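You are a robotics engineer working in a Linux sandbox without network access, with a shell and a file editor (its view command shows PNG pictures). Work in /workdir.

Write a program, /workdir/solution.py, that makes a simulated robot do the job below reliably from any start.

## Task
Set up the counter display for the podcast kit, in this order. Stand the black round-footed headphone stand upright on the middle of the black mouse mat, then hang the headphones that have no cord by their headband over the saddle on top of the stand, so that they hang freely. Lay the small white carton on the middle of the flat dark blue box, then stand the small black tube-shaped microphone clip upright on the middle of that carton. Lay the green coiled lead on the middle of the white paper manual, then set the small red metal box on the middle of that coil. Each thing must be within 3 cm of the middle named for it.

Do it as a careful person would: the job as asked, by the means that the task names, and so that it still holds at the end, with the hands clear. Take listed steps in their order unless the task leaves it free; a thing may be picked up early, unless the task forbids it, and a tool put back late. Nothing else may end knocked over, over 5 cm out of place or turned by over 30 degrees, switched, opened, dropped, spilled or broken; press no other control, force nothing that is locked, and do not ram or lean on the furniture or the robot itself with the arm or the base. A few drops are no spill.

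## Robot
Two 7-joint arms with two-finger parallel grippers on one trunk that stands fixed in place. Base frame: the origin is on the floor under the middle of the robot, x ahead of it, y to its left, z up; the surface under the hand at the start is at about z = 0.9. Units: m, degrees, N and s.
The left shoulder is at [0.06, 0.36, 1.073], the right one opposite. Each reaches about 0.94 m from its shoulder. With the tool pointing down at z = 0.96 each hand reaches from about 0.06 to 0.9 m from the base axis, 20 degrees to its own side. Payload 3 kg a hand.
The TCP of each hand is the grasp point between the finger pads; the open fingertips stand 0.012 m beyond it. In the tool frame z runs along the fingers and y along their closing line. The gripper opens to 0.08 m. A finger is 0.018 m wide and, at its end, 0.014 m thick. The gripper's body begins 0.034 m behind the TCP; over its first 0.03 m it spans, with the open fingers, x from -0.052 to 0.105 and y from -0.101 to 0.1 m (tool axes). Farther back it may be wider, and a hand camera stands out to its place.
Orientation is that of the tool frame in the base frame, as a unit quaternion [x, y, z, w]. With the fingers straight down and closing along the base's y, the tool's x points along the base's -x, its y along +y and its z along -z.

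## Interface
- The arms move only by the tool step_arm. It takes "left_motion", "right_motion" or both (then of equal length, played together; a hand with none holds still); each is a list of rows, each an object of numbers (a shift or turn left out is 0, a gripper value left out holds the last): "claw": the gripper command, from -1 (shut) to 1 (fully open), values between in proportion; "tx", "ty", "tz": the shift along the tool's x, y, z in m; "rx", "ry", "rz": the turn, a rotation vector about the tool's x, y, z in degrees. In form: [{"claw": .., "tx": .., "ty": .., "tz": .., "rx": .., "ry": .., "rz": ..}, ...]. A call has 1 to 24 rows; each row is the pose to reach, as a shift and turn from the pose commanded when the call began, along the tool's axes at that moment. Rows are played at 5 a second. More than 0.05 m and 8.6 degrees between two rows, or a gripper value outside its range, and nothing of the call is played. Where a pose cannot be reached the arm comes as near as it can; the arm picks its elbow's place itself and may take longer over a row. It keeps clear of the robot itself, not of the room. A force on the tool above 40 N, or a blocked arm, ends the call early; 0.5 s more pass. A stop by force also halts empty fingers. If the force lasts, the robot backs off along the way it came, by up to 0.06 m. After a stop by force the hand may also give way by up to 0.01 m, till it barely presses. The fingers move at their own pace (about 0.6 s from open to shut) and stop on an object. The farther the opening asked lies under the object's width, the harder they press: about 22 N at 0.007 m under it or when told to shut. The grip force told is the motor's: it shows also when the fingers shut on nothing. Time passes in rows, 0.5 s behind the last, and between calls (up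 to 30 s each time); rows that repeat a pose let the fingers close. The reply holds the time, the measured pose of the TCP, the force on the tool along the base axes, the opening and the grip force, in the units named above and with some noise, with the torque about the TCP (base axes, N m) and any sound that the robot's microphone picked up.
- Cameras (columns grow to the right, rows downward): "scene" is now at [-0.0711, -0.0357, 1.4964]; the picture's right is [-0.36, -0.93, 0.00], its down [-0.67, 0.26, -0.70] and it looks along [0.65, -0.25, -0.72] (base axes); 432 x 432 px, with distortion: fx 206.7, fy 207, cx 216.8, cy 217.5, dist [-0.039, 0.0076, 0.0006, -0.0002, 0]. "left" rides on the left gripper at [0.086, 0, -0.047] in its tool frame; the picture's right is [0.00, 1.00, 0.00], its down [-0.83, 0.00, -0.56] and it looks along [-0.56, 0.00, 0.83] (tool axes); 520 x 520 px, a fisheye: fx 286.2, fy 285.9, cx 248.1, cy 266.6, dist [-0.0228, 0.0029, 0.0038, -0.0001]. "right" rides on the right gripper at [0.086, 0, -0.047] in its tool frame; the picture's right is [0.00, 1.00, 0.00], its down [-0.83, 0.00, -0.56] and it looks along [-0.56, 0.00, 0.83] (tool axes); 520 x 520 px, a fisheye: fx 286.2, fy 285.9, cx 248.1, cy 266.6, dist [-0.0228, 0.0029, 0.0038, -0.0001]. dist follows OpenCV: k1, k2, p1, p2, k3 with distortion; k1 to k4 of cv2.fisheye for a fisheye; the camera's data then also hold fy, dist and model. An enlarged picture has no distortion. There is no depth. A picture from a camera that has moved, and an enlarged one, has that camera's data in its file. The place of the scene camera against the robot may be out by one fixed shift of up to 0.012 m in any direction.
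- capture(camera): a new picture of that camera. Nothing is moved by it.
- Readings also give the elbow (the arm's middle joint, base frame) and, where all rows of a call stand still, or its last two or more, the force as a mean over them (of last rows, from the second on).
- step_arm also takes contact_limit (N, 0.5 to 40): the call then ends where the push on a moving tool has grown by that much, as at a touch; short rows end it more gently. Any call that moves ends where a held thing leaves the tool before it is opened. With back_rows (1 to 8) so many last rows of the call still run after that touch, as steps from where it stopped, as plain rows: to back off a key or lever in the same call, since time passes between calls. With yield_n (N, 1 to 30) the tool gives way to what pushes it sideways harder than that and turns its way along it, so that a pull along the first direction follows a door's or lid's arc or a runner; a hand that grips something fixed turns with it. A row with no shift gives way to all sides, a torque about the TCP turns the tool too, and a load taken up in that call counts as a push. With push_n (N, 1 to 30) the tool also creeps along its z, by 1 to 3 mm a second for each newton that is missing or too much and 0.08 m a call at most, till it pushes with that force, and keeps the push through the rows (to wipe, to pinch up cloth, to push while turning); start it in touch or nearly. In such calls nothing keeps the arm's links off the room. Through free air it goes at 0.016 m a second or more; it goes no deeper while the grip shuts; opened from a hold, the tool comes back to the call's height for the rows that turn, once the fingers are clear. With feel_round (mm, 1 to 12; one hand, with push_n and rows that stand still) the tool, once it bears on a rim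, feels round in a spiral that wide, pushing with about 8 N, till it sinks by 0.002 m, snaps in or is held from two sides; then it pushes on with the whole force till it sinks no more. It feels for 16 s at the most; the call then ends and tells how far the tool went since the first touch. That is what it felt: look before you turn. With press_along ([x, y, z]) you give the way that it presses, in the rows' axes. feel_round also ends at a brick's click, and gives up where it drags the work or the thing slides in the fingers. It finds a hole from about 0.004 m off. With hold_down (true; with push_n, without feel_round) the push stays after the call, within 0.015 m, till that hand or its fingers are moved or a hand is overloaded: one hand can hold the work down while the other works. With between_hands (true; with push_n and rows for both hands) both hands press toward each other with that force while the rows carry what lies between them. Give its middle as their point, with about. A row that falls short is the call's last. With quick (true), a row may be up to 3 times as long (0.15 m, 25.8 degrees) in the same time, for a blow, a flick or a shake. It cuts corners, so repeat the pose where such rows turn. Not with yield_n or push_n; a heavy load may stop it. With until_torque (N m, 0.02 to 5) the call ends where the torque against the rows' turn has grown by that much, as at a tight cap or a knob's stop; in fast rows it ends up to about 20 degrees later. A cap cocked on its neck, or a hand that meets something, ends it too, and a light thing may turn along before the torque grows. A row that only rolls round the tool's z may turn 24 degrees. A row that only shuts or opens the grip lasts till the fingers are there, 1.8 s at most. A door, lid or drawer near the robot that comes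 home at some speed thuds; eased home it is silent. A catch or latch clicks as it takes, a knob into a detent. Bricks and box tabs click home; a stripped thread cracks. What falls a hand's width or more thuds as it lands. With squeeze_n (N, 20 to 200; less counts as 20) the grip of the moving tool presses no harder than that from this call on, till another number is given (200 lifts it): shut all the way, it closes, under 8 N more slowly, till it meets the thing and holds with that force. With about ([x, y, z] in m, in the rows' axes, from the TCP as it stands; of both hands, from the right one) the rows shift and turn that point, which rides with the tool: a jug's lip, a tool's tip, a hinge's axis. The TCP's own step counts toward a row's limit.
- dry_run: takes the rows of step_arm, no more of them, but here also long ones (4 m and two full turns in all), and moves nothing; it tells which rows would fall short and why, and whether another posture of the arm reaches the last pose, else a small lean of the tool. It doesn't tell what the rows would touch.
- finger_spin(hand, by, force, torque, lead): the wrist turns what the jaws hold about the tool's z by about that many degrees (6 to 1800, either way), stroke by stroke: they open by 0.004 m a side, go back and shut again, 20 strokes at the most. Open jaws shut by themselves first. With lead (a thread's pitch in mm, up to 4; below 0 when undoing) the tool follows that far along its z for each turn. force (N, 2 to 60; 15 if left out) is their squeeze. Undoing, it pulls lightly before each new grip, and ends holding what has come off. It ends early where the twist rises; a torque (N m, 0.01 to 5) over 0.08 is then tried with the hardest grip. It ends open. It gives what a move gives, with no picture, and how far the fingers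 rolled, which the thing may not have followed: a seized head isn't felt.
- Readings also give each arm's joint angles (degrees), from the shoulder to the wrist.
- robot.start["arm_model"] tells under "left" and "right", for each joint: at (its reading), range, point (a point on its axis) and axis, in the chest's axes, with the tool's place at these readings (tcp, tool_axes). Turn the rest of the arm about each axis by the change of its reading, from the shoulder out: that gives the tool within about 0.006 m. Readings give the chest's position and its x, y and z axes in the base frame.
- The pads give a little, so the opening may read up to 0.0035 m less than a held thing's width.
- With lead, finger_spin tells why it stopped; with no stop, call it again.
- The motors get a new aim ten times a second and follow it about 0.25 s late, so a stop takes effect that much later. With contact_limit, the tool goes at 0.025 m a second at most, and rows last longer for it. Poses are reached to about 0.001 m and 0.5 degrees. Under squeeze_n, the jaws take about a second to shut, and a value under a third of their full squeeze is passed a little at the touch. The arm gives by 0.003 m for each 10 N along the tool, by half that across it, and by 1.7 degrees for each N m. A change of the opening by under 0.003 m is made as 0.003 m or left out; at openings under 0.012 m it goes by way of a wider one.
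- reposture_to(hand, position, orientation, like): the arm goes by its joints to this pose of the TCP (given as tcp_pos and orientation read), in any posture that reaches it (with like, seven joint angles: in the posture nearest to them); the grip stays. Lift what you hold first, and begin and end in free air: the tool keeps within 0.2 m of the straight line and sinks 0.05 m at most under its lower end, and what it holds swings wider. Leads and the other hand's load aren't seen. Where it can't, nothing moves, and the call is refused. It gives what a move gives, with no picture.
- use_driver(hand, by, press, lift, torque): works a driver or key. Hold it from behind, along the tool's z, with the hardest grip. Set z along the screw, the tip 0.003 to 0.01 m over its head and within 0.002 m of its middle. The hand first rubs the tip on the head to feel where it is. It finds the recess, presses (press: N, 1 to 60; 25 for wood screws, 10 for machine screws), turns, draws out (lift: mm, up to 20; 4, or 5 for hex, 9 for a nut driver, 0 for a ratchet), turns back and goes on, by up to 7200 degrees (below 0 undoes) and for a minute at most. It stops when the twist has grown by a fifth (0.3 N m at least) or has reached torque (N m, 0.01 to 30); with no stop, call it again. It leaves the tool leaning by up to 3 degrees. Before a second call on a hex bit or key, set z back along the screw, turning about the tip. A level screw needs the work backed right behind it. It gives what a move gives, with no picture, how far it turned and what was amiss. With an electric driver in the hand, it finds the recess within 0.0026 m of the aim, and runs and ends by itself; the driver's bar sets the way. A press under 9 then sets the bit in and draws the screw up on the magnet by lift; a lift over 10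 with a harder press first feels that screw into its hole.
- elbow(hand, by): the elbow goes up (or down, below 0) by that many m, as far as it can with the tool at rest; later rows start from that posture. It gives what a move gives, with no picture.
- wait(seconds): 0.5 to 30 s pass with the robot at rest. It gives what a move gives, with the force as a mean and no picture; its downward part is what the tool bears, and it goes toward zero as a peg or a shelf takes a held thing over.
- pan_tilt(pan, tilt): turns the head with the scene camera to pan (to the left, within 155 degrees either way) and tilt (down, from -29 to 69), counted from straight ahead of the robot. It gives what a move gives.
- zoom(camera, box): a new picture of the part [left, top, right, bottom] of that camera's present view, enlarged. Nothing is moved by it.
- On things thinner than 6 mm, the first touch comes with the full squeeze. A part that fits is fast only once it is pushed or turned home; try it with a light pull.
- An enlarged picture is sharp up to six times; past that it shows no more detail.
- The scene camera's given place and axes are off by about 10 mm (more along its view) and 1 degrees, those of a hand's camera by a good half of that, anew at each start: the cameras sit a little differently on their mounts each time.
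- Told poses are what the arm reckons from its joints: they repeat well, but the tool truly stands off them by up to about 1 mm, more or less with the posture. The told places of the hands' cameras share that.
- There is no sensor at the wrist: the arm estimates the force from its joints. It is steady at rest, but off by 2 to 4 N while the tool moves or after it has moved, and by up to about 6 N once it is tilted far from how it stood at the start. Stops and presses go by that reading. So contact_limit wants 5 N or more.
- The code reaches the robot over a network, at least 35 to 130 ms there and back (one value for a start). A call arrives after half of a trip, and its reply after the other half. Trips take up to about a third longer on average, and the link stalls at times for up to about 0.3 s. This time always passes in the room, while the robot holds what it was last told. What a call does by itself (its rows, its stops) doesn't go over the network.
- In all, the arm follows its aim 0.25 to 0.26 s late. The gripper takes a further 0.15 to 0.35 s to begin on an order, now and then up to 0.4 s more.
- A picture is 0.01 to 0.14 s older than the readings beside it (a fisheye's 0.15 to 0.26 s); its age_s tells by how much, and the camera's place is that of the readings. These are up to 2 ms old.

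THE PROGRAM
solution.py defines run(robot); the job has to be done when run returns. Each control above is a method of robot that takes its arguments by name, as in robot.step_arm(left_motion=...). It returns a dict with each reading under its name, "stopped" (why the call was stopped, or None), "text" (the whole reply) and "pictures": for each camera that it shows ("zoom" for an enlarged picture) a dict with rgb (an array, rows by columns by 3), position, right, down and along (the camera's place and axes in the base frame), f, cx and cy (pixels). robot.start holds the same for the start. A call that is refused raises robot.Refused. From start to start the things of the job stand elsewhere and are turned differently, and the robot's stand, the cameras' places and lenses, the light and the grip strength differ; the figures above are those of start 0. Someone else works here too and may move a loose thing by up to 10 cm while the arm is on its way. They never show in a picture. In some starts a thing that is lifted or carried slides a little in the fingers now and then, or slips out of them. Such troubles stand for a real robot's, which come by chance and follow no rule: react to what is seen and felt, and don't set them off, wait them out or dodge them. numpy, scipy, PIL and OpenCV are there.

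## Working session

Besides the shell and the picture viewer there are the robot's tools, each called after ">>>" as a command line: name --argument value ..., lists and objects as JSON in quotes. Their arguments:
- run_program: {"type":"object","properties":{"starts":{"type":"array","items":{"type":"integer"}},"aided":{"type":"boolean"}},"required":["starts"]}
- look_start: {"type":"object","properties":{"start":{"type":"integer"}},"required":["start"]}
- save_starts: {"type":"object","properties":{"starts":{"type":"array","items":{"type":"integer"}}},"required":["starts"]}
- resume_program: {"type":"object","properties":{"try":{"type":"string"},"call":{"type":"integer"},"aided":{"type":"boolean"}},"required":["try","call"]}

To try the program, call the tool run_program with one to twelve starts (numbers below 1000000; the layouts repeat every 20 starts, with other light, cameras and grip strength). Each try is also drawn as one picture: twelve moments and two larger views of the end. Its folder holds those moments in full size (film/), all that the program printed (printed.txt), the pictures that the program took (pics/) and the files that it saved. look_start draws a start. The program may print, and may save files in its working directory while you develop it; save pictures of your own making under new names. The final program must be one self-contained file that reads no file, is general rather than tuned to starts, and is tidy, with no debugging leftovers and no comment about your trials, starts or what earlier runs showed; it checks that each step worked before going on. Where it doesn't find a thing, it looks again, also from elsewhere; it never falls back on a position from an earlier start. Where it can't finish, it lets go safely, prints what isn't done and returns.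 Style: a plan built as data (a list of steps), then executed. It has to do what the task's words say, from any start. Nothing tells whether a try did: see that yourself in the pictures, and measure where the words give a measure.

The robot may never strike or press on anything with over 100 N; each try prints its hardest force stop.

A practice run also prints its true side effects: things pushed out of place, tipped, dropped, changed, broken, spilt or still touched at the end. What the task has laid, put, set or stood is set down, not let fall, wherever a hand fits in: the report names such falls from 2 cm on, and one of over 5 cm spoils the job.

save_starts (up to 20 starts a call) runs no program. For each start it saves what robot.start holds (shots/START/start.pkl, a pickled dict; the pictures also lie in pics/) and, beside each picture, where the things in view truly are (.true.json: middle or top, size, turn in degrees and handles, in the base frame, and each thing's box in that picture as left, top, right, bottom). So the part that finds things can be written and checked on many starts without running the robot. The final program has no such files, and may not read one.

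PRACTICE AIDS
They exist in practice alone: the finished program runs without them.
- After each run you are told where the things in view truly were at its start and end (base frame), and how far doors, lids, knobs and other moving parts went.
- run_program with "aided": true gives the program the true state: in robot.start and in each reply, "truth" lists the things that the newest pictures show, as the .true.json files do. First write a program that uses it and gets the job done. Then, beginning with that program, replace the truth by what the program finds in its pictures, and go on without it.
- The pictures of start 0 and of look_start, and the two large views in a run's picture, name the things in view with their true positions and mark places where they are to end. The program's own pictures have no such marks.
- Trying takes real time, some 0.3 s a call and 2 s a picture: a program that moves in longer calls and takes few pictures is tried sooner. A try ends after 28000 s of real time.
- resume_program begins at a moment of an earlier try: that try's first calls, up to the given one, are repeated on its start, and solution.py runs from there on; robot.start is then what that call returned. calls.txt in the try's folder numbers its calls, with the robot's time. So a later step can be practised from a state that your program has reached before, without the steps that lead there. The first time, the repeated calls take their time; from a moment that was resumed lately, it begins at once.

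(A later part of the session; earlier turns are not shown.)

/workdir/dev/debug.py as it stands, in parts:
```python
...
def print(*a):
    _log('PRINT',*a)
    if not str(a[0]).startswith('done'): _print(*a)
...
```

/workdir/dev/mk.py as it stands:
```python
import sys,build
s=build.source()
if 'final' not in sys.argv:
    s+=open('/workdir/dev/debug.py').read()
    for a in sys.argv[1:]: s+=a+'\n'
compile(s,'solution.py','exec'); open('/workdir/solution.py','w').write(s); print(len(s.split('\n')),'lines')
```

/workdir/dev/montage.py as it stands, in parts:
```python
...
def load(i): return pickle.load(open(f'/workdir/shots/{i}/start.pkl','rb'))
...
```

>>> run_program --starts '[1020,1021,1022,1023,1024,1025,1026,1027,1028,1029]'

```text
start 1020: the program ran to its end; ended at 226 s after 136 calls; force stops 0; side effects: none; picture: runs/037_start1020/film.png
truly, at the start (base frame, m): headphone stand middle [0.524, 0.048, 1.011], turned 173.0 degrees; mouse mat middle [0.362, -0.203, 0.901], turned -48.0 degrees; spare headphones middle [0.371, -0.469, 1.004], turned 99.0 degrees; headphone stand saddle top [0.524, 0.048, 1.121], turned 173.0 degrees; microphone carton middle [0.631, -0.161, 0.93], turned 0.0 degrees; adapter box middle [0.745, -0.424, 0.925], turned 169.0 degrees; microphone clip middle [0.349, 0.101, 0.935], turned 75.0 degrees; coiled lead middle [0.74, -0.658, 0.915], turned 140.0 degrees; manual middle [0.448, -0.734, 0.907], turned 78.0 degrees; direct box middle [0.594, -0.572, 0.912], turned 80.0 degrees
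truly, at the end (base frame, m): headphone stand middle [0.361, -0.203, 1.014], turned 42.0 degrees; mouse mat middle [0.362, -0.203, 0.901], turned -48.0 degrees; spare headphones middle [0.361, -0.204, 1.032], turned 42.0 degrees; headphone stand saddle top [0.362, -0.203, 1.124], turned 42.0 degrees; microphone carton middle [0.745, -0.425, 0.98], turned -11.0 degrees; adapter box middle [0.745, -0.424, 0.925], turned 169.0 degrees; microphone clip middle [0.744, -0.426, 1.045], turned 78.0 degrees; coiled lead middle [0.447, -0.736, 0.927], turned 138.0 degrees; manual middle [0.448, -0.734, 0.907], turned 77.0 degrees; direct box middle [0.457, -0.726, 0.953], turned 113.0 degrees; boom forearm middle [0.149, 0.595, 1.275], turned to -0.0 degrees (shut -40.0, open 60.0)
truly, parts that move: rear case latch turns from 0 (shut) to 80 (open) degrees: -0 at the start, -0 to -0 on the way, -0 at the end; boom forearm turns from -40 (shut) to 60 (open) degrees: -0 at the start, -0 to -0 on the way, -0 at the end; channel four level knob turns from 0 (shut) to 270 (open) degrees: 110 at the start, 110 to 110 on the way, 110 at the end; channel four bass knob turns from 0 (shut) to 270 (open) degrees: 70 at the start, 70 to 70 on the way, 70 at the end; channel four treble knob turns from 0 (shut) to 270 (open) degrees: 135 at the start, 135 to 135 on the way, 135 at the end; channel three level knob turns from 0 (shut) to 270 (open) degrees: 160 at the start, 160 to 160 on the way, 160 at the end; channel three bass knob turns from 0 (shut) to 270 (open) degrees: 110 at the start, 110 to 110 on the way, 110 at the end; channel three treble knob turns from 0 (shut) to 270 (open) degrees: 70 at the start, 70 to 70 on the way, 70 at the end
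set the red box on the coil: red box slipped in the fingers
done: stand the headphone stand on the mouse mat
done: hang the headphones over the stand's saddle
done: lay the carton on the blue box
done: stand the microphone clip on the carton
done: lay the coiled lead on the manual
done: set the red box on the coil

start 1021: the program ran to its end; ended at 210 s after 121 calls; force stops 0; side effects: none; picture: runs/037_start1021/film.png
truly, at the start (base frame, m): headphone stand middle [0.549, 0.234, 1.011], turned 21.0 degrees; mouse mat middle [0.37, 0.029, 0.901], turned -178.0 degrees; spare headphones middle [0.532, -0.262, 1.004], turned -11.0 degrees; headphone stand saddle top [0.549, 0.234, 1.121], turned 21.0 degrees; microphone carton middle [0.765, 0.362, 0.93], turned 0.0 degrees; adapter box middle [0.697, -0.029, 0.925], turned 82.0 degrees; microphone clip middle [0.372, 0.51, 0.935], turned -75.0 degrees; coiled lead middle [0.782, -0.433, 0.915], turned -57.0 degrees; manual middle [0.484, -0.585, 0.907], turned -71.0 degrees; direct box middle [0.798, -0.221, 0.912], turned 156.0 degrees
truly, at the end (base frame, m): headphone stand middle [0.371, 0.03, 1.014], turned 32.0 degrees; mouse mat middle [0.37, 0.029, 0.901], turned -178.0 degrees; spare headphones middle [0.371, 0.029, 1.032], turned 33.0 degrees; headphone stand saddle top [0.371, 0.03, 1.124], turned 32.0 degrees; microphone carton middle [0.695, -0.029, 0.98], turned 82.0 degrees; adapter box middle [0.697, -0.029, 0.925], turned 82.0 degrees; microphone clip middle [0.695, -0.027, 1.045], turned -56.0 degrees; coiled lead middle [0.484, -0.587, 0.926], turned -72.0 degrees; manual middle [0.486, -0.585, 0.907], turned -71.0 degrees; direct box middle [0.499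, -0.583, 0.953], turned 132.0 degrees; rear case latch middle [0.17, -0.726, 1.174], turned to -0.0 degrees (shut 0.0, open 80.0)
truly, parts that move: rear case latch turns from 0 (shut) to 80 (open) degrees: -0 at the start, -0 to -0 on the way, -0 at the end; channel four level knob turns from 0 (shut) to 270 (open) degrees: 110 at the start, 110 to 110 on the way, 110 at the end; channel four bass knob turns from 0 (shut) to 270 (open) degrees: 70 at the start, 70 to 70 on the way, 70 at the end; channel four treble knob turns from 0 (shut) to 270 (open) degrees: 135 at the start, 135 to 135 on the way, 135 at the end; channel four input slides from 0 (shut) to 0 (open) mm: -0 at the start, -0 to -0 on the way, -0 at the end; channel three level knob turns from 0 (shut) to 270 (open) degrees: 160 at the start, 160 to 160 on the way, 160 at the end; channel three bass knob turns from 0 (shut) to 270 (open) degrees: 110 at the start, 110 to 110 on the way, 110 at the end; channel three input slides from 0 (shut) to 0 (open) mm: -0 at the start, -0 to -0 on the way, -0 at the end
done: stand the headphone stand on the mouse mat
done: hang the headphones over the stand's saddle
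done: lay the carton on the blue box
done: stand the microphone clip on the carton
done: lay the coiled lead on the manual
done: set the red box on the coil

start 1022: the program ran to its end; ended at 212 s after 121 calls; force stops 0; side effects: none; picture: runs/037_start1022/film.png
truly, at the start (base frame, m): headphone stand middle [0.29, 0.165, 1.011], turned 40.0 degrees; mouse mat middle [0.397, -0.042, 0.901], turned -163.0 degrees; spare headphones middle [0.38, -0.398, 1.004], turned -122.0 degrees; headphone stand saddle top [0.29, 0.165, 1.121], turned 40.0 degrees; microphone carton middle [0.599, 0.101, 0.93], turned 0.0 degrees; adapter box middle [0.641, -0.262, 0.925], turned -128.0 degrees; microphone clip middle [0.435, 0.23, 0.935], turned -74.0 degrees; coiled lead middle [0.68, -0.707, 0.915], turned -136.0 degrees; manual middle [0.361, -0.728, 0.907], turned 159.0 degrees; direct box middle [0.741, -0.428, 0.912], turned -168.0 degrees; rear case latch middle [0.121, -0.776, 1.174], turned to -0.0 degrees (shut 0.0, open 80.0)
truly, at the end (base frame, m): headphone stand middle [0.398, -0.042, 1.014], turned 17.0 degrees; mouse mat middle [0.397, -0.042, 0.901], turned -163.0 degrees; spare headphones middle [0.398, -0.044, 1.032], turned -162.0 degrees; headphone stand saddle top [0.398, -0.042, 1.124], turned 17.0 degrees; microphone carton middle [0.642, -0.262, 0.98], turned -7.0 degrees; adapter box middle [0.641, -0.262, 0.925], turned -128.0 degrees; microphone clip middle [0.643, -0.26, 1.045], turned -86.0 degrees; coiled lead middle [0.358, -0.73, 0.926], turned -141.0 degrees; manual middle [0.361, -0.729, 0.907], turned 159.0 degrees; direct box middle [0.366, -0.74, 0.952], turned -165.0 degrees
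truly, parts that move: rear case latch turns from 0 (shut) to 80 (open) degrees: -0 at the start, -0 to -0 on the way, -0 at the end; channel four level knob turns from 0 (shut) to 270 (open) degrees: 110 at the start, 110 to 110 on the way, 110 at the end; channel three level knob turns from 0 (shut) to 270 (open) degrees: 160 at the start, 160 to 160 on the way, 160 at the end; channel four bass knob turns from 0 (shut) to 270 (open) degrees: 70 at the start, 70 to 70 on the way, 70 at the end; channel two level knob turns from 0 (shut) to 270 (open) degrees: 135 at the start, 135 to 135 on the way, 135 at the end; channel three bass knob turns from 0 (shut) to 270 (open) degrees: 110 at the start, 110 to 110 on the way, 110 at the end; channel four treble knob turns from 0 (shut) to 270 (open) degrees: 135 at the start, 135 to 135 on the way, 135 at the end; channel four input slides from 0 (shut) to 0 (open) mm: -0 at the start, -0 to -0 on the way, -0 at the end
done: stand the headphone stand on the mouse mat
done: hang the headphones over the stand's saddle
done: lay the carton on the blue box
done: stand the microphone clip on the carton
done: lay the coiled lead on the manual
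done: set the red box on the coil

start 1023: the program ran to its end; ended at 281 s after 157 calls; force stops 0; side effects: none; picture: runs/037_start1023/film.png
truly, at the start (base frame, m): headphone stand middle [0.569, 0.198, 1.011], turned -178.0 degrees; mouse mat middle [0.416, 0.004, 0.901], turned 44.0 degrees; spare headphones middle [0.416, -0.251, 1.004], turned 7.0 degrees; headphone stand saddle top [0.569, 0.198, 1.121], turned -178.0 degrees; microphone carton middle [0.817, 0.113, 0.93], turned 0.0 degrees; adapter box middle [0.75, -0.125, 0.925], turned 109.0 degrees; microphone clip middle [0.467, 0.35, 0.935], turned 45.0 degrees; coiled lead middle [0.72, -0.514, 0.915], turned 36.0 degrees; manual middle [0.391, -0.501, 0.907], turned 91.0 degrees; direct box middle [0.664, -0.286, 0.912], turned -18.0 degrees
truly, at the end (base frame, m): headphone stand middle [0.415, 0.005, 1.014], turned 44.0 degrees; mouse mat middle [0.416, 0.004, 0.901], turned 44.0 degrees; spare headphones middle [0.414, 0.007, 1.032], turned 45.0 degrees; headphone stand saddle top [0.415, 0.005, 1.124], turned 44.0 degrees; microphone carton middle [0.75, -0.125, 0.98], turned 49.0 degrees; adapter box middle [0.75, -0.125, 0.925], turned 109.0 degrees; microphone clip middle [0.75, -0.125, 1.045], turned 38.0 degrees; coiled lead middle [0.394, -0.502, 0.927], turned 32.0 degrees; manual middle [0.391, -0.501, 0.907], turned 91.0 degrees; direct box middle [0.387, -0.488, 0.953], turned 2.0 degrees; rear case latch middle [0.221, -0.726, 1.174], turned to -0.0 degrees (shut 0.0, open 80.0); boom forearm middle [0.199, 0.695, 1.275], turned to -0.0 degrees (shut -40.0, open 60.0)
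truly, parts that move: case lid turns from 0 (shut) to 88 (open) degrees: 0 at the start, 0 to 0 on the way, 0 at the end; rear case latch turns from 0 (shut) to 80 (open) degrees: -0 at the start, -0 to -0 on the way, -0 at the end; front case latch turns from 0 (shut) to 80 (open) degrees: -0 at the start, -0 to -0 on the way, -0 at the end; boom forearm turns from -40 (shut) to 60 (open) degrees: -0 at the start, -0 to -0 on the way, -0 at the end; channel four level knob turns from 0 (shut) to 270 (open) degrees: 110 at the start, 110 to 110 on the way, 110 at the end; channel four bass knob turns from 0 (shut) to 270 (open) degrees: 70 at the start, 70 to 70 on the way, 70 at the end; channel four treble knob turns from 0 (shut) to 270 (open) degrees: 135 at the start, 135 to 135 on the way, 135 at the end; channel three level knob turns from 0 (shut) to 270 (open) degrees: 160 at the start, 160 to 160 on the way, 160 at the end
lay the carton on the blue box: carton slipped in the fingers
set the red box on the coil: red box slipped in the fingers
done: stand the headphone stand on the mouse mat
done: hang the headphones over the stand's saddle
done: lay the carton on the blue box
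done: stand the microphone clip on the carton
done: lay the coiled lead on the manual
done: set the red box on the coil

start 1024: the program ran to its end; ended at 210 s after 120 calls; force stops 0; side effects: none; picture: runs/037_start1024/film.png
truly, at the start (base frame, m): headphone stand middle [0.277, 0.201, 1.011], turned 102.0 degrees; mouse mat middle [0.271, -0.013, 0.901], turned -70.0 degrees; spare headphones middle [0.42, -0.318, 1.004], turned -162.0 degrees; headphone stand saddle top [0.277, 0.201, 1.121], turned 102.0 degrees; microphone carton middle [0.58, 0.188, 0.93], turned 0.0 degrees; adapter box middle [0.578, -0.121, 0.925], turned -77.0 degrees; microphone clip middle [0.466, 0.308, 0.935], turned 39.0 degrees; coiled lead middle [0.566, -0.618, 0.915], turned 5.0 degrees; manual middle [0.271, -0.546, 0.909], turned -123.0 degrees; direct box middle [0.582, -0.386, 0.912], turned 107.0 degrees
truly, at the end (base frame, m): headphone stand middle [0.27, -0.013, 1.014], turned 50.0 degrees; mouse mat middle [0.271, -0.013, 0.901], turned -70.0 degrees; spare headphones middle [0.273, -0.012, 1.033], turned -130.0 degrees; headphone stand saddle top [0.271, -0.013, 1.124], turned 50.0 degrees; microphone carton middle [0.579, -0.121, 0.98], turned -78.0 degrees; adapter box middle [0.578, -0.121, 0.925], turned -77.0 degrees; microphone clip middle [0.578, -0.122, 1.045], turned 32.0 degrees; coiled lead middle [0.269, -0.549, 0.928], turned -3.0 degrees; manual middle [0.27, -0.546, 0.909], turned -122.0 degrees; direct box middle [0.27, -0.562, 0.955], turned 152.0 degrees
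truly, parts that move: rear case latch turns from 0 (shut) to 80 (open) degrees: -0 at the start, -0 to -0 on the way, -0 at the end; channel four level knob turns from 0 (shut) to 270 (open) degrees: 110 at the start, 110 to 110 on the way, 110 at the end; channel four bass knob turns from 0 (shut) to 270 (open) degrees: 70 at the start, 70 to 70 on the way, 70 at the end; channel three level knob turns from 0 (shut) to 270 (open) degrees: 160 at the start, 160 to 160 on the way, 160 at the end; channel four treble knob turns from 0 (shut) to 270 (open) degrees: 135 at the start, 135 to 135 on the way, 135 at the end; channel three bass knob turns from 0 (shut) to 270 (open) degrees: 110 at the start, 110 to 110 on the way, 110 at the end; channel two level knob turns from 0 (shut) to 270 (open) degrees: 135 at the start, 135 to 135 on the way, 135 at the end; channel four input slides from 0 (shut) to 0 (open) mm: -0 at the start, -0 to -0 on the way, -0 at the end
done: stand the headphone stand on the mouse mat
done: hang the headphones over the stand's saddle
done: lay the carton on the blue box
done: stand the microphone clip on the carton
done: lay the coiled lead on the manual
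done: set the red box on the coil

start 1025: the program ran to its end; ended at 423 s after 229 calls; force stops 0; side effects: mic carton was dropped, not set down; microphone carton was let fall 7 cm into its place; picture: runs/037_start1025/film.png
truly, at the start (base frame, m): headphone stand middle [0.334, 0.101, 1.011], turned 106.0 degrees; mouse mat middle [0.372, -0.178, 0.901], turned 85.0 degrees; spare headphones middle [0.302, -0.413, 1.004], turned 118.0 degrees; headphone stand saddle top [0.334, 0.101, 1.121], turned 106.0 degrees; microphone carton middle [0.534, -0.133, 0.93], turned 0.0 degrees; adapter box middle [0.662, -0.348, 0.925], turned 10.0 degrees; microphone clip middle [0.36, 0.308, 0.935], turned -167.0 degrees; coiled lead middle [0.687, -0.653, 0.915], turned -81.0 degrees; manual middle [0.392, -0.692, 0.907], turned -69.0 degrees; direct box middle [0.566, -0.603, 0.912], turned -97.0 degrees
truly, at the end (base frame, m): headphone stand middle [0.373, -0.176, 1.014], turned -5.0 degrees; mouse mat middle [0.372, -0.178, 0.901], turned 85.0 degrees; spare headphones middle [0.373, -0.174, 1.032], turned 174.0 degrees; headphone stand saddle top [0.373, -0.176, 1.124], turned -5.0 degrees; microphone carton middle [0.543, -0.118, 0.93], turned 0.0 degrees; adapter box middle [0.662, -0.348, 0.925], turned 10.0 degrees; microphone clip middle [0.36, 0.308, 0.935], turned -167.0 degrees; coiled lead middle [0.395, -0.692, 0.927], turned -69.0 degrees; manual middle [0.392, -0.692, 0.907], turned -70.0 degrees; direct box middle [0.409, -0.688, 0.954], turned -94.0 degrees
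truly, parts that move: rear case latch turns from 0 (shut) to 80 (open) degrees: -0 at the start, -0 to -0 on the way, -0 at the end; channel four level knob turns from 0 (shut) to 270 (open) degrees: 110 at the start, 110 to 110 on the way, 110 at the end; channel four bass knob turns from 0 (shut) to 270 (open) degrees: 70 at the start, 70 to 70 on the way, 70 at the end; channel three level knob turns from 0 (shut) to 270 (open) degrees: 160 at the start, 160 to 160 on the way, 160 at the end; channel three bass knob turns from 0 (shut) to 270 (open) degrees: 110 at the start, 110 to 110 on the way, 110 at the end; channel four treble knob turns from 0 (shut) to 270 (open) degrees: 135 at the start, 135 to 135 on the way, 135 at the end; channel two level knob turns from 0 (shut) to 270 (open) degrees: 135 at the start, 135 to 135 on the way, 135 at the end; case lid turns from 0 (shut) to 88 (open) degrees: 0 at the start, 0 to 0 on the way, 0 at the end
hang the headphones over the stand's saddle: headphones slipped in the fingers
lay the carton on the blue box: carton not where it was
lay the carton on the blue box: carton not where it was
lay the carton on the blue box: carton slipped in the fingers
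lay the carton on the blue box: carton not where it was
lay the carton on the blue box: carton not where it was
lay the carton on the blue box: carton not where it was
lay the carton on the blue box: carton not where it was
lay the carton on the blue box: carton not where it was
lay the carton on the blue box: carton not where it was
done: stand the headphone stand on the mouse mat
done: hang the headphones over the stand's saddle
NOT DONE: lay the carton on the blue box
NOT DONE: stand the microphone clip on the carton
done: lay the coiled lead on the manual
done: set the red box on the coil

start 1026: the program ran to its end; ended at 269 s after 132 calls; force stops 0; side effects: none; picture: runs/037_start1026/film.png
truly, at the start (base frame, m): headphone stand middle [0.446, 0.141, 1.011], turned -52.0 degrees; mouse mat middle [0.375, -0.178, 0.901], turned 93.0 degrees; spare headphones middle [0.459, -0.417, 1.004], turned -159.0 degrees; headphone stand saddle top [0.446, 0.141, 1.121], turned -52.0 degrees; microphone carton middle [0.633, 0.077, 0.93], turned 0.0 degrees; adapter box middle [0.742, -0.157, 0.925], turned 175.0 degrees; microphone clip middle [0.339, 0.298, 0.935], turned 28.0 degrees; coiled lead middle [0.644, -0.51, 0.915], turned -3.0 degrees; manual middle [0.441, -0.661, 0.907], turned -157.0 degrees; direct box middle [0.695, -0.365, 0.912], turned 15.0 degrees
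truly, at the end (base frame, m): headphone stand middle [0.374, -0.176, 1.014], turned 3.0 degrees; mouse mat middle [0.375, -0.178, 0.901], turned 93.0 degrees; spare headphones middle [0.374, -0.177, 1.032], turned -176.0 degrees; headphone stand saddle top [0.374, -0.176, 1.124], turned 3.0 degrees; microphone carton middle [0.742, -0.158, 0.98], turned -5.0 degrees; adapter box middle [0.742, -0.157, 0.925], turned 175.0 degrees; microphone clip middle [0.741, -0.16, 1.045], turned 29.0 degrees; coiled lead middle [0.442, -0.664, 0.926], turned -7.0 degrees; manual middle [0.442, -0.662, 0.907], turned -157.0 degrees; direct box middle [0.444, -0.651, 0.954], turned 19.0 degrees; rear case latch middle [0.171, -0.726, 1.174], turned to -0.0 degrees (shut 0.0, open 80.0)
truly, parts that move: rear case latch turns from 0 (shut) to 80 (open) degrees: -0 at the start, -0 to -0 on the way, -0 at the end; channel four level knob turns from 0 (shut) to 270 (open) degrees: 110 at the start, 110 to 110 on the way, 110 at the end; channel four bass knob turns from 0 (shut) to 270 (open) degrees: 70 at the start, 70 to 70 on the way, 70 at the end; channel three level knob turns from 0 (shut) to 270 (open) degrees: 160 at the start, 160 to 160 on the way, 160 at the end; channel four treble knob turns from 0 (shut) to 270 (open) degrees: 135 at the start, 135 to 135 on the way, 135 at the end; channel three bass knob turns from 0 (shut) to 270 (open) degrees: 110 at the start, 110 to 110 on the way, 110 at the end; channel two level knob turns from 0 (shut) to 270 (open) degrees: 135 at the start, 135 to 135 on the way, 135 at the end; channel four input slides from 0 (shut) to 0 (open) mm: -0 at the start, -0 to -0 on the way, -0 at the end
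lay the carton on the blue box: carton not where it was
done: stand the headphone stand on the mouse mat
done: hang the headphones over the stand's saddle
done: lay the carton on the blue box
done: stand the microphone clip on the carton
done: lay the coiled lead on the manual
done: set the red box on the coil

start 1027: the program ran to its end; ended at 227 s after 129 calls; force stops 0; side effects: none; picture: runs/037_start1027/film.png
truly, at the start (base frame, m): headphone stand middle [0.491, 0.019, 1.011], turned 89.0 degrees; mouse mat middle [0.344, -0.171, 0.901], turned 150.0 degrees; spare headphones middle [0.354, -0.363, 1.004], turned -169.0 degrees; headphone stand saddle top [0.491, 0.019, 1.121], turned 89.0 degrees; microphone carton middle [0.678, -0.052, 0.93], turned 0.0 degrees; adapter box middle [0.747, -0.331, 0.925], turned 18.0 degrees; microphone clip middle [0.266, 0.086, 0.935], turned 34.0 degrees; coiled lead middle [0.667, -0.696, 0.915], turned -66.0 degrees; manual middle [0.452, -0.709, 0.906], turned -88.0 degrees; direct box middle [0.579, -0.374, 0.912], turned 78.0 degrees
truly, at the end (base frame, m): headphone stand middle [0.344, -0.171, 1.014], turned 30.0 degrees; mouse mat middle [0.344, -0.171, 0.901], turned 150.0 degrees; spare headphones middle [0.345, -0.173, 1.032], turned -149.0 degrees; headphone stand saddle top [0.344, -0.171, 1.124], turned 30.0 degrees; microphone carton middle [0.747, -0.332, 0.98], turned 18.0 degrees; adapter box middle [0.747, -0.331, 0.925], turned 18.0 degrees; microphone clip middle [0.746, -0.331, 1.045], turned 45.0 degrees; coiled lead middle [0.453, -0.706, 0.923], turned -58.0 degrees; manual middle [0.454, -0.709, 0.904], turned -88.0 degrees; direct box middle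 [0.467, -0.699, 0.95], turned 97.0 degrees
truly, parts that move: rear case latch turns from 0 (shut) to 80 (open) degrees: -0 at the start, -0 to -0 on the way, -0 at the end; channel four level knob turns from 0 (shut) to 270 (open) degrees: 110 at the start, 110 to 110 on the way, 110 at the end; channel four bass knob turns from 0 (shut) to 270 (open) degrees: 70 at the start, 70 to 70 on the way, 70 at the end; channel four treble knob turns from 0 (shut) to 270 (open) degrees: 135 at the start, 135 to 135 on the way, 135 at the end; channel three level knob turns from 0 (shut) to 270 (open) degrees: 160 at the start, 160 to 160 on the way, 160 at the end; channel three bass knob turns from 0 (shut) to 270 (open) degrees: 110 at the start, 110 to 110 on the way, 110 at the end; channel four input slides from 0 (shut) to 0 (open) mm: -0 at the start, -0 to -0 on the way, -0 at the end; channel three treble knob turns from 0 (shut) to 270 (open) degrees: 70 at the start, 70 to 70 on the way, 70 at the end
stand the headphone stand on the mouse mat: stand not where it was
done: stand the headphone stand on the mouse mat
done: hang the headphones over the stand's saddle
done: lay the carton on the blue box
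done: stand the microphone clip on the carton
done: lay the coiled lead on the manual
done: set the red box on the coil

start 1028: the program ran to its end; ended at 294 s after 158 calls; force stops 0; side effects: none; picture: runs/037_start1028/film.png
truly, at the start (base frame, m): headphone stand middle [0.435, 0.053, 1.011], turned 19.0 degrees; mouse mat middle [0.5, -0.132, 0.901], turned -90.0 degrees; spare headphones middle [0.422, -0.314, 1.004], turned -1.0 degrees; headphone stand saddle top [0.435, 0.053, 1.121], turned 19.0 degrees; microphone carton middle [0.685, 0.005, 0.93], turned 0.0 degrees; adapter box middle [0.779, -0.226, 0.925], turned -176.0 degrees; microphone clip middle [0.394, 0.478, 0.935], turned -20.0 degrees; coiled lead middle [0.67, -0.594, 0.915], turned -11.0 degrees; manual middle [0.435, -0.667, 0.907], turned -133.0 degrees; direct box middle [0.621, -0.37, 0.912], turned 89.0 degrees
truly, at the end (base frame, m): headphone stand middle [0.5, -0.132, 1.014], turned 0.0 degrees; mouse mat middle [0.5, -0.132, 0.901], turned -90.0 degrees; spare headphones middle [0.5, -0.133, 1.032], turned 0.0 degrees; headphone stand saddle top [0.5, -0.132, 1.124], turned 0.0 degrees; microphone carton middle [0.779, -0.227, 0.98], turned 4.0 degrees; adapter box middle [0.779, -0.226, 0.925], turned -176.0 degrees; microphone clip middle [0.781, -0.226, 1.045], turned -74.0 degrees; coiled lead middle [0.432, -0.669, 0.926], turned -13.0 degrees; manual middle [0.435, -0.668, 0.907], turned -133.0 degrees; direct box middle [0.436, -0.655, 0.954], turned 143.0 degrees; rear case latch middle [0.22, -0.726, 1.174], turned to -0.0 degrees (shut 0.0, open 80.0); boom forearm middle [0.199, 0.695, 1.275], turned to -0.0 degrees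 (shut -40.0, open 60.0)
truly, parts that move: rear case latch turns from 0 (shut) to 80 (open) degrees: -0 at the start, -0 to -0 on the way, -0 at the end; case lid turns from 0 (shut) to 88 (open) degrees: 0 at the start, 0 to 0 on the way, 0 at the end; front case latch turns from 0 (shut) to 80 (open) degrees: -0 at the start, -0 to -0 on the way, -0 at the end; boom forearm turns from -40 (shut) to 60 (open) degrees: -0 at the start, -0 to -0 on the way, -0 at the end; channel four level knob turns from 0 (shut) to 270 (open) degrees: 110 at the start, 110 to 110 on the way, 110 at the end; channel four bass knob turns from 0 (shut) to 270 (open) degrees: 70 at the start, 70 to 70 on the way, 70 at the end; channel three level knob turns from 0 (shut) to 270 (open) degrees: 160 at the start, 160 to 160 on the way, 160 at the end; channel four treble knob turns from 0 (shut) to 270 (open) degrees: 135 at the start, 135 to 135 on the way, 135 at the end
stand the microphone clip on the carton: clip slipped in the fingers
done: stand the headphone stand on the mouse mat
done: hang the headphones over the stand's saddle
done: lay the carton on the blue box
done: stand the microphone clip on the carton
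done: lay the coiled lead on the manual
done: set the red box on the coil

start 1029: the program ran to its end; ended at 242 s after 124 calls; force stops 0; side effects: none; picture: runs/037_start1029/film.png
truly, at the start (base frame, m): headphone stand middle [0.348, 0.14, 1.011], turned 107.0 degrees; mouse mat middle [0.302, -0.083, 0.901], turned 69.0 degrees; spare headphones middle [0.412, -0.308, 1.004], turned -87.0 degrees; headphone stand saddle top [0.348, 0.14, 1.121], turned 107.0 degrees; microphone carton middle [0.537, 0.214, 0.93], turned 0.0 degrees; adapter box middle [0.611, -0.234, 0.925], turned -71.0 degrees; microphone clip middle [0.397, 0.25, 0.935], turned 176.0 degrees; coiled lead middle [0.735, -0.64, 0.915], turned -178.0 degrees; manual middle [0.374, -0.551, 0.909], turned 118.0 degrees; direct box middle [0.684, -0.401, 0.912], turned -39.0 degrees
truly, at the end (base frame, m): headphone stand middle [0.301, -0.083, 1.014], turned 39.0 degrees; mouse mat middle [0.302, -0.083, 0.901], turned 69.0 degrees; spare headphones middle [0.302, -0.084, 1.032], turned -140.0 degrees; headphone stand saddle top [0.302, -0.083, 1.124], turned 39.0 degrees; microphone carton middle [0.61, -0.233, 0.98], turned -71.0 degrees; adapter box middle [0.611, -0.234, 0.925], turned -71.0 degrees; microphone clip middle [0.609, -0.232, 1.045], turned -175.0 degrees; coiled lead middle [0.375, -0.554, 0.928], turned 178.0 degrees; manual middle [0.374, -0.551, 0.908], turned 119.0 degrees; direct box middle [0.376, -0.54, 0.954], turned -28.0 degrees
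truly, parts that move: rear case latch turns from 0 (shut) to 80 (open) degrees: -0 at the start, -0 to -0 on the way, -0 at the end; channel four level knob turns from 0 (shut) to 270 (open) degrees: 110 at the start, 110 to 110 on the way, 110 at the end; channel four bass knob turns from 0 (shut) to 270 (open) degrees: 70 at the start, 70 to 70 on the way, 70 at the end; channel three level knob turns from 0 (shut) to 270 (open) degrees: 160 at the start, 160 to 160 on the way, 160 at the end; channel four treble knob turns from 0 (shut) to 270 (open) degrees: 135 at the start, 135 to 135 on the way, 135 at the end; channel three bass knob turns from 0 (shut) to 270 (open) degrees: 110 at the start, 110 to 110 on the way, 110 at the end; channel two level knob turns from 0 (shut) to 270 (open) degrees: 135 at the start, 135 to 135 on the way, 135 at the end; channel four input slides from 0 (shut) to 0 (open) mm: -0 at the start, -0 to -0 on the way, -0 at the end
done: stand the headphone stand on the mouse mat
done: hang the headphones over the stand's saddle
done: lay the carton on the blue box
done: stand the microphone clip on the carton
done: lay the coiled lead on the manual
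done: set the red box on the coil
```

View /workdir/runs/037_start1025/film.png

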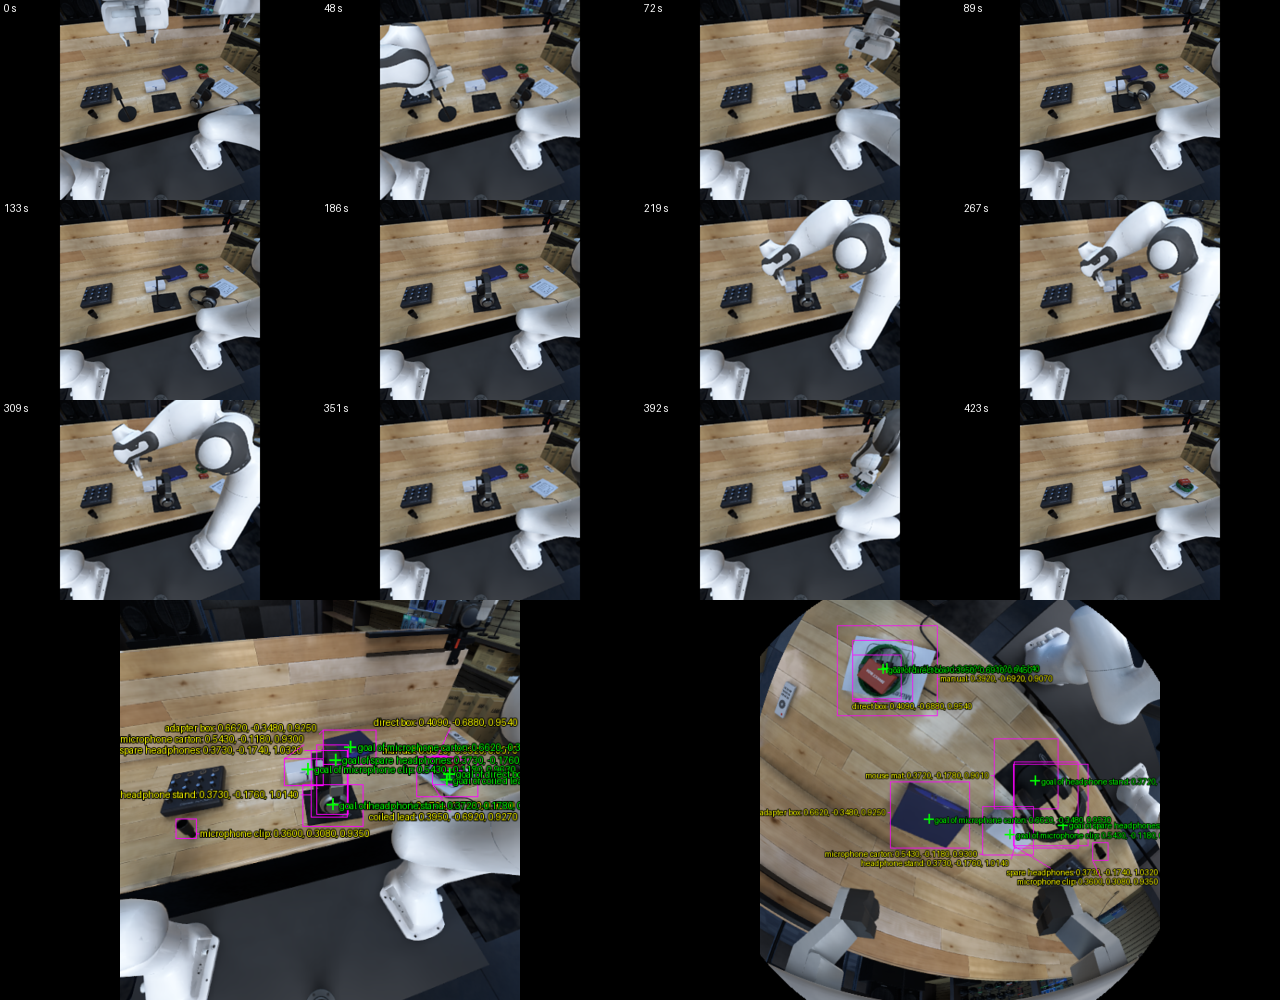

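```bash
cd /workdir/runs/037_start1025; python - <<'E'
import json,glob
print('; '.join('%s %s'%(f[5:-5],' '.join('%.2f'%x for x in json.load(open(f))['position'])) for f in sorted(glob.glob('pics/*.json')) if 'scene' not in f and json.load(open(f))['position'][2]<1.42))
E
```

```text
000_left 0.25 -0.06 1.38; 000_right 0.22 -0.42 1.42; 013_left 0.25 0.08 1.29; 015_left 0.25 0.08 1.22; 019_left 0.25 0.08 1.16; 024_left 0.38 -0.09 1.19; 036_right 0.28 -0.36 1.29; 038_right 0.28 -0.36 1.22; 042_right 0.27 -0.35 1.17; 055_right 0.39 -0.44 1.15; 057_right 0.39 -0.44 1.08; 060_right 0.38 -0.44 1.03; 064_right 0.28 -0.58 1.05; 076_right 0.43 -0.44 1.09; 078_right 0.43 -0.44 1.02; 081_right 0.41 -0.46 0.97; 086_right 0.42 -0.30 1.10; 088_right 0.43 -0.22 1.09; 100_right 0.53 -0.13 1.13; 102_right 0.53 -0.13 1.07; 105_right 0.53 -0.14 1.01; 112_right 0.53 -0.13 1.14; 115_right 0.53 -0.13 1.07; 118_right 0.54 -0.14 1.01; 125_right 0.53 -0.13 1.13; 127_right 0.53 -0.13 1.07; 131_right 0.53 -0.14 1.01; 141_right 0.54 -0.11 1.13; 143_right 0.54 -0.11 1.07; 147_right 0.54 -0.13 1.01; 154_right 0.54 -0.11 1.13; 156_right 0.54 -0.11 1.07; 159_right 0.54 -0.13 1.01; 167_right 0.54 -0.11 1.13; 169_right 0.54 -0.11 1.07; 172_right 0.54 -0.13 1.01; 180_right 0.54 -0.11 1.13; 182_right 0.54 -0.11 1.07; 185_right 0.54 -0.13 1.01; 193_right 0.54 -0.12 1.13; 195_right 0.54 -0.11 1.07; 198_right 0.54 -0.13 1.01; 206_right 0.54 -0.11 1.13; 208_right 0.54 -0.11 1.07; 211_right 0.54 -0.13 1.01; 219_right 0.74 -0.56 1.09; 221_right 0.74 -0.56 1.02; 224_right 0.74 -0.56 0.97; 227_right 0.42 -0.59 1.01; 238_right 0.56 -0.69 1.09; 240_right 0.56 -0.69 1.02; 243_right 0.56 -0.69 0.96; 246_right 0.40 -0.78 1.02
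```

```bash
cd /workdir/runs/037_start1025; python - <<'E'
import cv2,numpy as np
ims=[cv2.putText(cv2.resize(cv2.imread('pics/%s_right.png'%n),(400,400)),n,(5,20),0,0.6,(255,255,0),1) for n in ('100','102','105','131','143','147')]
cv2.imwrite('/workdir/view/a.png',np.vstack([np.hstack(ims[:3]),np.hstack(ims[3:])]))
E
cd /workdir/dev; python mk.py
```

```text
2293 lines
```

View /workdir/view/a.png

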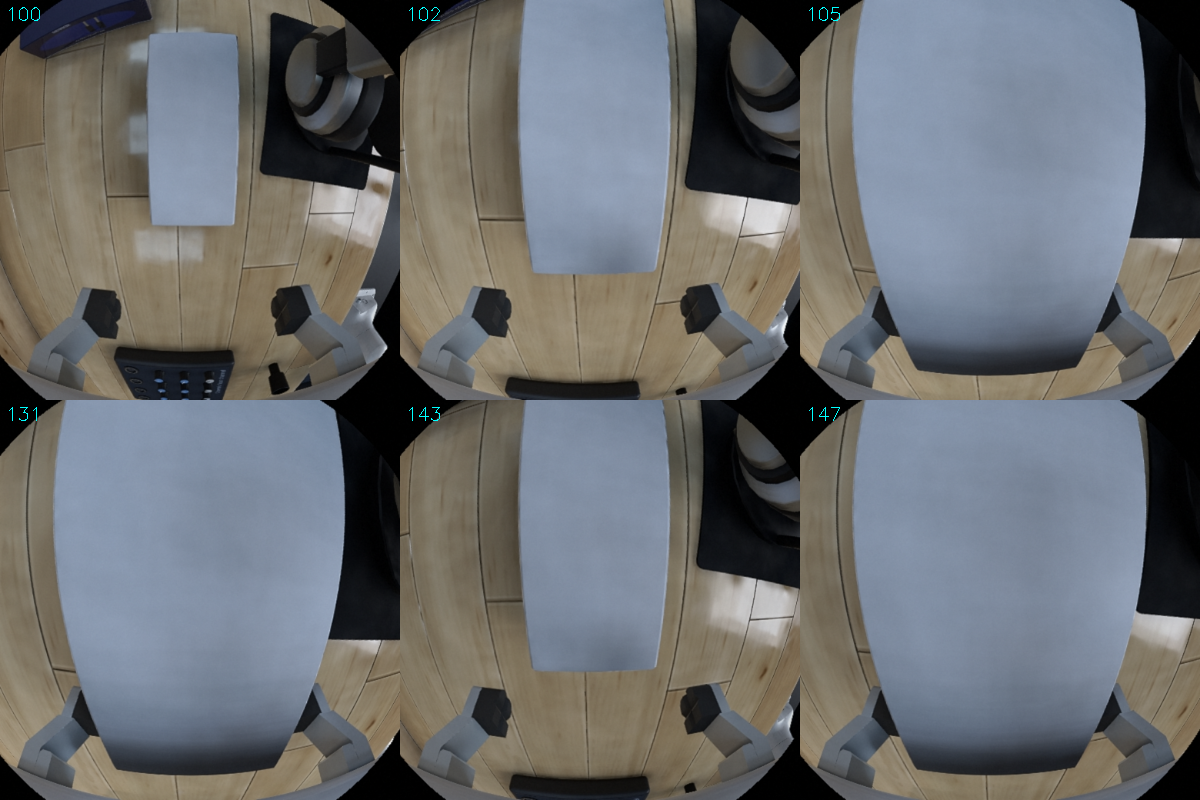

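>>> run_program --starts '[1025]' --aided true

```text
start 1025: the program ran to its end; ended at 333 s after 186 calls; force stops 1, the hardest at 40 N; side effects: none; picture: runs/038_start1025/film.png
truly, at the start (base frame, m): headphone stand middle [0.334, 0.101, 1.011], turned 106.0 degrees; mouse mat middle [0.372, -0.178, 0.901], turned 85.0 degrees; spare headphones middle [0.302, -0.413, 1.004], turned 118.0 degrees; headphone stand saddle top [0.334, 0.101, 1.121], turned 106.0 degrees; microphone carton middle [0.534, -0.133, 0.93], turned 0.0 degrees; adapter box middle [0.662, -0.348, 0.925], turned 10.0 degrees; microphone clip middle [0.36, 0.308, 0.935], turned -167.0 degrees; coiled lead middle [0.687, -0.653, 0.915], turned -81.0 degrees; manual middle [0.392, -0.692, 0.907], turned -69.0 degrees; direct box middle [0.566, -0.603, 0.912], turned -97.0 degrees
truly, at the end (base frame, m): headphone stand middle [0.373, -0.177, 1.014], turned -5.0 degrees; mouse mat middle [0.372, -0.178, 0.901], turned 85.0 degrees; spare headphones middle [0.372, -0.177, 1.032], turned 175.0 degrees; headphone stand saddle top [0.373, -0.177, 1.124], turned -5.0 degrees; microphone carton middle [0.66, -0.348, 0.98], turned 10.0 degrees; adapter box middle [0.662, -0.348, 0.925], turned 10.0 degrees; microphone clip middle [0.66, -0.348, 1.045], turned -159.0 degrees; coiled lead middle [0.39, -0.692, 0.926], turned -69.0 degrees; manual middle [0.392, -0.692, 0.907], turned -69.0 degrees; direct box middle [0.403, -0.688, 0.953], turned -94.0 degrees
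truly, parts that move: rear case latch turns from 0 (shut) to 80 (open) degrees: -0 at the start, -0 to -0 on the way, -0 at the end; channel four level knob turns from 0 (shut) to 270 (open) degrees: 110 at the start, 110 to 110 on the way, 110 at the end; channel three level knob turns from 0 (shut) to 270 (open) degrees: 160 at the start, 160 to 160 on the way, 160 at the end; channel four bass knob turns from 0 (shut) to 270 (open) degrees: 70 at the start, 70 to 70 on the way, 70 at the end; channel three bass knob turns from 0 (shut) to 270 (open) degrees: 110 at the start, 110 to 110 on the way, 110 at the end; channel four treble knob turns from 0 (shut) to 270 (open) degrees: 135 at the start, 135 to 135 on the way, 135 at the end; channel two level knob turns from 0 (shut) to 270 (open) degrees: 135 at the start, 135 to 135 on the way, 135 at the end; case lid turns from 0 (shut) to 88 (open) degrees: 0 at the start, 0 to 0 on the way, 0 at the end
lay the carton on the blue box: carton not where it was
lay the carton on the blue box: carton not where it was
lay the carton on the blue box: carton not where it was
lay the coiled lead on the manual: coil slipped in the fingers
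```

```bash
cd /workdir/dev; L=../runs/038_start1025/log.txt; grep "carton" $L | cut -c1-135 | sed -n 2,30p; grep -n "stopped in" $L | grep -v "as much as was asked" | cut -c1-260
```

```text
[ 92.0 #48] CHOOSE carton -> blue box right cost 2.9/5.8 lean 15 h 8 4.0s
[ 99.3 #50]   follow carton  q 0.86 n 92 moved 2 mm 0 at [ 0.534 -0.132  0.931] y0 t0 ERR 0 1 1 a0 (tilt 0)
[100.8 #52]   follow carton LOST q 0.08 n 70 moved 0 mm 0 at [ 0.534 -0.132  0.931] y0 t0 ERR 12 66 1 a-1 (tilt 0)
[102.6 #53] PRINT lay the carton on the blue box: carton not where it was
[105.2 #57]   seek carton 0.25 q 0.95 n 226 at [ 0.523 -0.198  0.93 ] y0 t0 ERR 1 0 0 a0 (tilt 0) 0.7s
[105.2 #57]   LOCATE carton  q 0.95 v 3 at [ 0.523 -0.198  0.93 ] y0 t0 ERR 1 0 0 a0 (tilt 0) 0.8s
[105.2 #57] CHOOSE carton -> counter right cost 0.4/3.6 lean 14 h -1 5.0s
[114.9 #59]   follow carton LOST q 0.62 n 116 moved 0 mm 0 at [ 0.523 -0.198  0.93 ] y0 t0 ERR 1 0 0 a0 (tilt 0)
[114.9 #59] PRINT lay the carton on the blue box: carton not where it was
[118.2 #63]   seek carton 0.25 q 0.95 n 226 at [ 0.522 -0.198  0.93 ] y0 t0 ERR 0 0 0 a0 (tilt 0) 1.0s
[118.2 #63]   LOCATE carton  q 0.95 v 3 at [ 0.522 -0.198  0.93 ] y0 t0 ERR 0 0 0 a0 (tilt 0) 1.0s
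[118.2 #63] CHOOSE carton -> counter right cost 0.5/3.6 lean 14 h -1 5.1s
[128.3 #65]   follow carton  q 0.59 n 116 moved 0 mm 0 at [ 0.522 -0.198  0.93 ] y0 t0 ERR 0 0 0 a0 (tilt 0)
[129.9 #67]   follow carton  q 0.70 n 116 moved 1 mm 0 at [ 0.521 -0.199  0.93 ] y1 t0 ERR -1 -1 0 a0 (tilt 0)
[133.5 #70]   follow carton  q 0.79 n 88 moved 1 mm 1 at [ 0.521 -0.199  0.931] y1 t0 ERR -1 -1 1 a1 (tilt 0)
[142.2 #77]   seek carton 0.25 q 0.94 n 228 at [ 0.523 -0.196  0.93 ] y0 t0 ERR 0 1 0 a0 (tilt 0) 1.2s
[142.2 #77]   LOCATE carton  q 0.94 v 3 at [ 0.523 -0.196  0.93 ] y0 t0 ERR 0 1 0 a0 (tilt 0) 1.3s
[142.2 #77] CHOOSE carton -> counter right cost 0.4/3.3 lean 14 h -1 12.9s
[160.6 #79]   follow carton LOST q 0.59 n 116 moved 0 mm 0 at [ 0.523 -0.197  0.93 ] y0 t0 ERR 0 0 0 a0 (tilt 0)
[160.6 #79] PRINT lay the carton on the blue box: carton not where it was
[164.0 #83]   seek carton 0.25 q 0.95 n 232 at [ 0.523 -0.196  0.93 ] y0 t0 ERR 0 1 0 a0 (tilt 0) 1.1s
[164.0 #83]   LOCATE carton  q 0.95 v 3 at [ 0.523 -0.196  0.93 ] y0 t0 ERR 0 1 0 a0 (tilt 0) 1.2s
[164.0 #83] CHOOSE carton -> counter right cost 0.4/3.3 lean 14 h -1 5.9s
[175.0 #85]   follow carton  q 0.60 n 116 moved 0 mm 0 at [ 0.523 -0.196  0.93 ] y0 t0 ERR 0 1 0 a0 (tilt 0)
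[176.6 #87]   follow carton  q 0.73 n 116 moved 2 mm 0 at [ 0.522 -0.198  0.93 ] y1 t0 ERR -1 -1 0 a0 (tilt 0)
[180.1 #90]   follow carton  q 0.81 n 104 moved 0 mm 0 at [ 0.522 -0.198  0.93 ] y1 t0 ERR -1 -1 0 a0 (tilt 0)
[191.5 #97]   seek carton 0.25 q 0.95 n 288 at [ 0.567 -0.124  0.93 ] y3 t0 ERR 0 0 0 a1 (tilt 0) 0.8s
[191.5 #97]   LOCATE carton  q 0.94 v 3 at [ 0.567 -0.123  0.931] y1 t0 ERR 0 1 1 a0 (tilt 0) 0.8s
[191.5 #97] CHOOSE carton -> blue box right cost 2.1/5.1 lean 16 h 10 4.4s
118:[136.8 #72] step_arm r rows 19 [ 0.522 -0.197  0.974] w 0.0099 g 0.1 F [-0.9, -0.8, 2.0] stopped in row 5 (right hand): the force on the tool passed its limit at 40 N (the readings are from after the stop); the commanded pose is now the measured one
225:[269.9 #143] step_arm r rows 21 [ 0.739 -0.645  0.974] w 0.0 g 19.0 F [0.6, 0.6, 0.4] stopped in row 4 (right hand): the held thing left the tool; the commanded pose is now the measured one
```

```bash
cd /workdir/dev; L=../runs/038_start1025/log.txt; sed -n '112,119p' $L | cut -c1-110; grep -A5 "#88\]" $L | cut -c1-110 | head -8; grep "#9[0-3]\] step" $L | cut -c1-110; sed -n '/^def colour_maps/,/^class View/p' parts/p3_vision.py; grep -n "^def \|^class " parts/p3_vision.py | head -12
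```

```text
[129.9 #67]   follow carton  q 0.70 n 116 moved 1 mm 0 at [ 0.521 -0.199  0.93 ] y1 t0 ERR -1 -1 0 a0 (tilt 0)
[131.1 #68] step_arm r rows 2 [ 0.532 -0.198  1.02 ] w 0.0 g 20.1 F [-0.5, -0.6, -0.5] 
[133.5 #69] step_arm r rows 9 guard [ 0.521 -0.199  0.978] w 0.0 g 19.9 F [0.1, 0.2, -0.2] 
[133.5 #70] capture right frame 31
[133.5 #70]   follow carton  q 0.79 n 88 moved 1 mm 1 at [ 0.521 -0.199  0.931] y1 t0 ERR -1 -1 1 a1 (tilt 0)
[135.3 #71] step_arm r rows 8 guard [ 0.522 -0.198  0.974] w 0.0 g 19.4 F [-0.5, -0.7, -0.2] stopped in row 5 
[136.8 #72] step_arm r rows 19 [ 0.522 -0.197  0.974] w 0.0099 g 0.1 F [-0.9, -0.8, 2.0] stopped in row 5 (rig
[139.0 #73] step_arm r rows 8 [ 0.536 -0.197  1.096] w 0.0 g 0.0 F [0.5, -0.3, -0.6] 
[177.7 #88] step_arm r rows 2 [ 0.532 -0.198  1.02 ] w 0.0 g 0.0 F [-0.6, 0.1, 0.7] 
[180.1 #89] step_arm r rows 9 guard [ 0.522 -0.197  0.978] w 0.0 g 0.0 F [-0.4, 0.6, -0.8] 
[180.1 #90] capture right frame 41
[180.1 #90]   follow carton  q 0.81 n 104 moved 0 mm 0 at [ 0.522 -0.198  0.93 ] y1 t0 ERR -1 -1 0 a0 (tilt 0)
[181.9 #91] step_arm r rows 8 guard [ 0.523 -0.197  0.974] w 0.0 g 0.1 F [0.6, 0.7, 0.5] stopped in row 5 (rig
[186.3 #92] step_arm r rows 19 [ 0.568 -0.12   0.974] w 0.0004 g 0.5 F [-2.7, -4.6, 13.0] 
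[181.9 #91] step_arm r rows 8 guard [ 0.523 -0.197  0.974] w 0.0 g 0.1 F [0.6, 0.7, 0.5] stopped in row 5 (rig
[186.3 #92] step_arm r rows 19 [ 0.568 -0.12   0.974] w 0.0004 g 0.5 F [-2.7, -4.6, 13.0] 
[188.5 #93] step_arm r rows 8 [ 0.581 -0.118  1.091] w 0.0 g 0.0 F [0.1, 0.3, -0.5] 
def colour_maps(image):
    """For each colour, how well each pixel fits it (0 to 1), judged against the counter's wood."""
    sample = image[::3, ::3].reshape(-1, 3)
    red, green, blue = sample.T
    wooden = (red > 1.12 * blue) & (green > 50) & (green > 0.75 * red) & (green < 1.08 * red)
    wood = np.float32([145, 130, 105])
    if wooden.sum() > 200:
        paleness = blue[wooden] / red[wooden]
        wood = np.median(sample[wooden][paleness < np.quantile(paleness, 0.3) + 0.06], 0)
    relative = image / wood
    red, green, blue = np.moveaxis(np.log(relative + 0.04), 2, 0)
    maps = {
        "blue": ramp(1.5 * blue - 0.5 * red - green, 0.75, 1.05) * ramp(relative[..., 2], 0.3, 0.45),
        "green": ramp(green - (red + blue) / 2, 0.06, 0.3),
        "red": ramp(red - green, 0.2, 0.5),
        "white": np.interp(blue - red, [0.03, 0.25, 0.5], [0, 0.5, 1]) * ramp(relative[..., 0], 0.35, 0.6),
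    }
    maps["slate"] = ramp(relative[..., 0], 0.65, 0.3)
    maps["dark"] = maps["slate"] * (1 - maps["blue"]) * (1 - maps["green"]) * (1 - maps["red"])
    maps["blue"] += 0.55 * maps["dark"]  # glossy sides show hardly any colour
    return {name: values.astype(np.float32) for name, values in maps.items()}


def sample_at(image, pixels):
    """Interpolated values of an image at pixels (rows, columns, 2); zero outside it."""
    return cv2.remap(image, pixels.astype(np.float32), None, cv2.INTER_LINEAR)


class View:
14:def colour_maps(image):
37:def sample_at(image, pixels):
42:class View:
104:class Outline:
114:class Sighting:
125:def strongest_step(views, axis, places, across):
138:class Vision:
```

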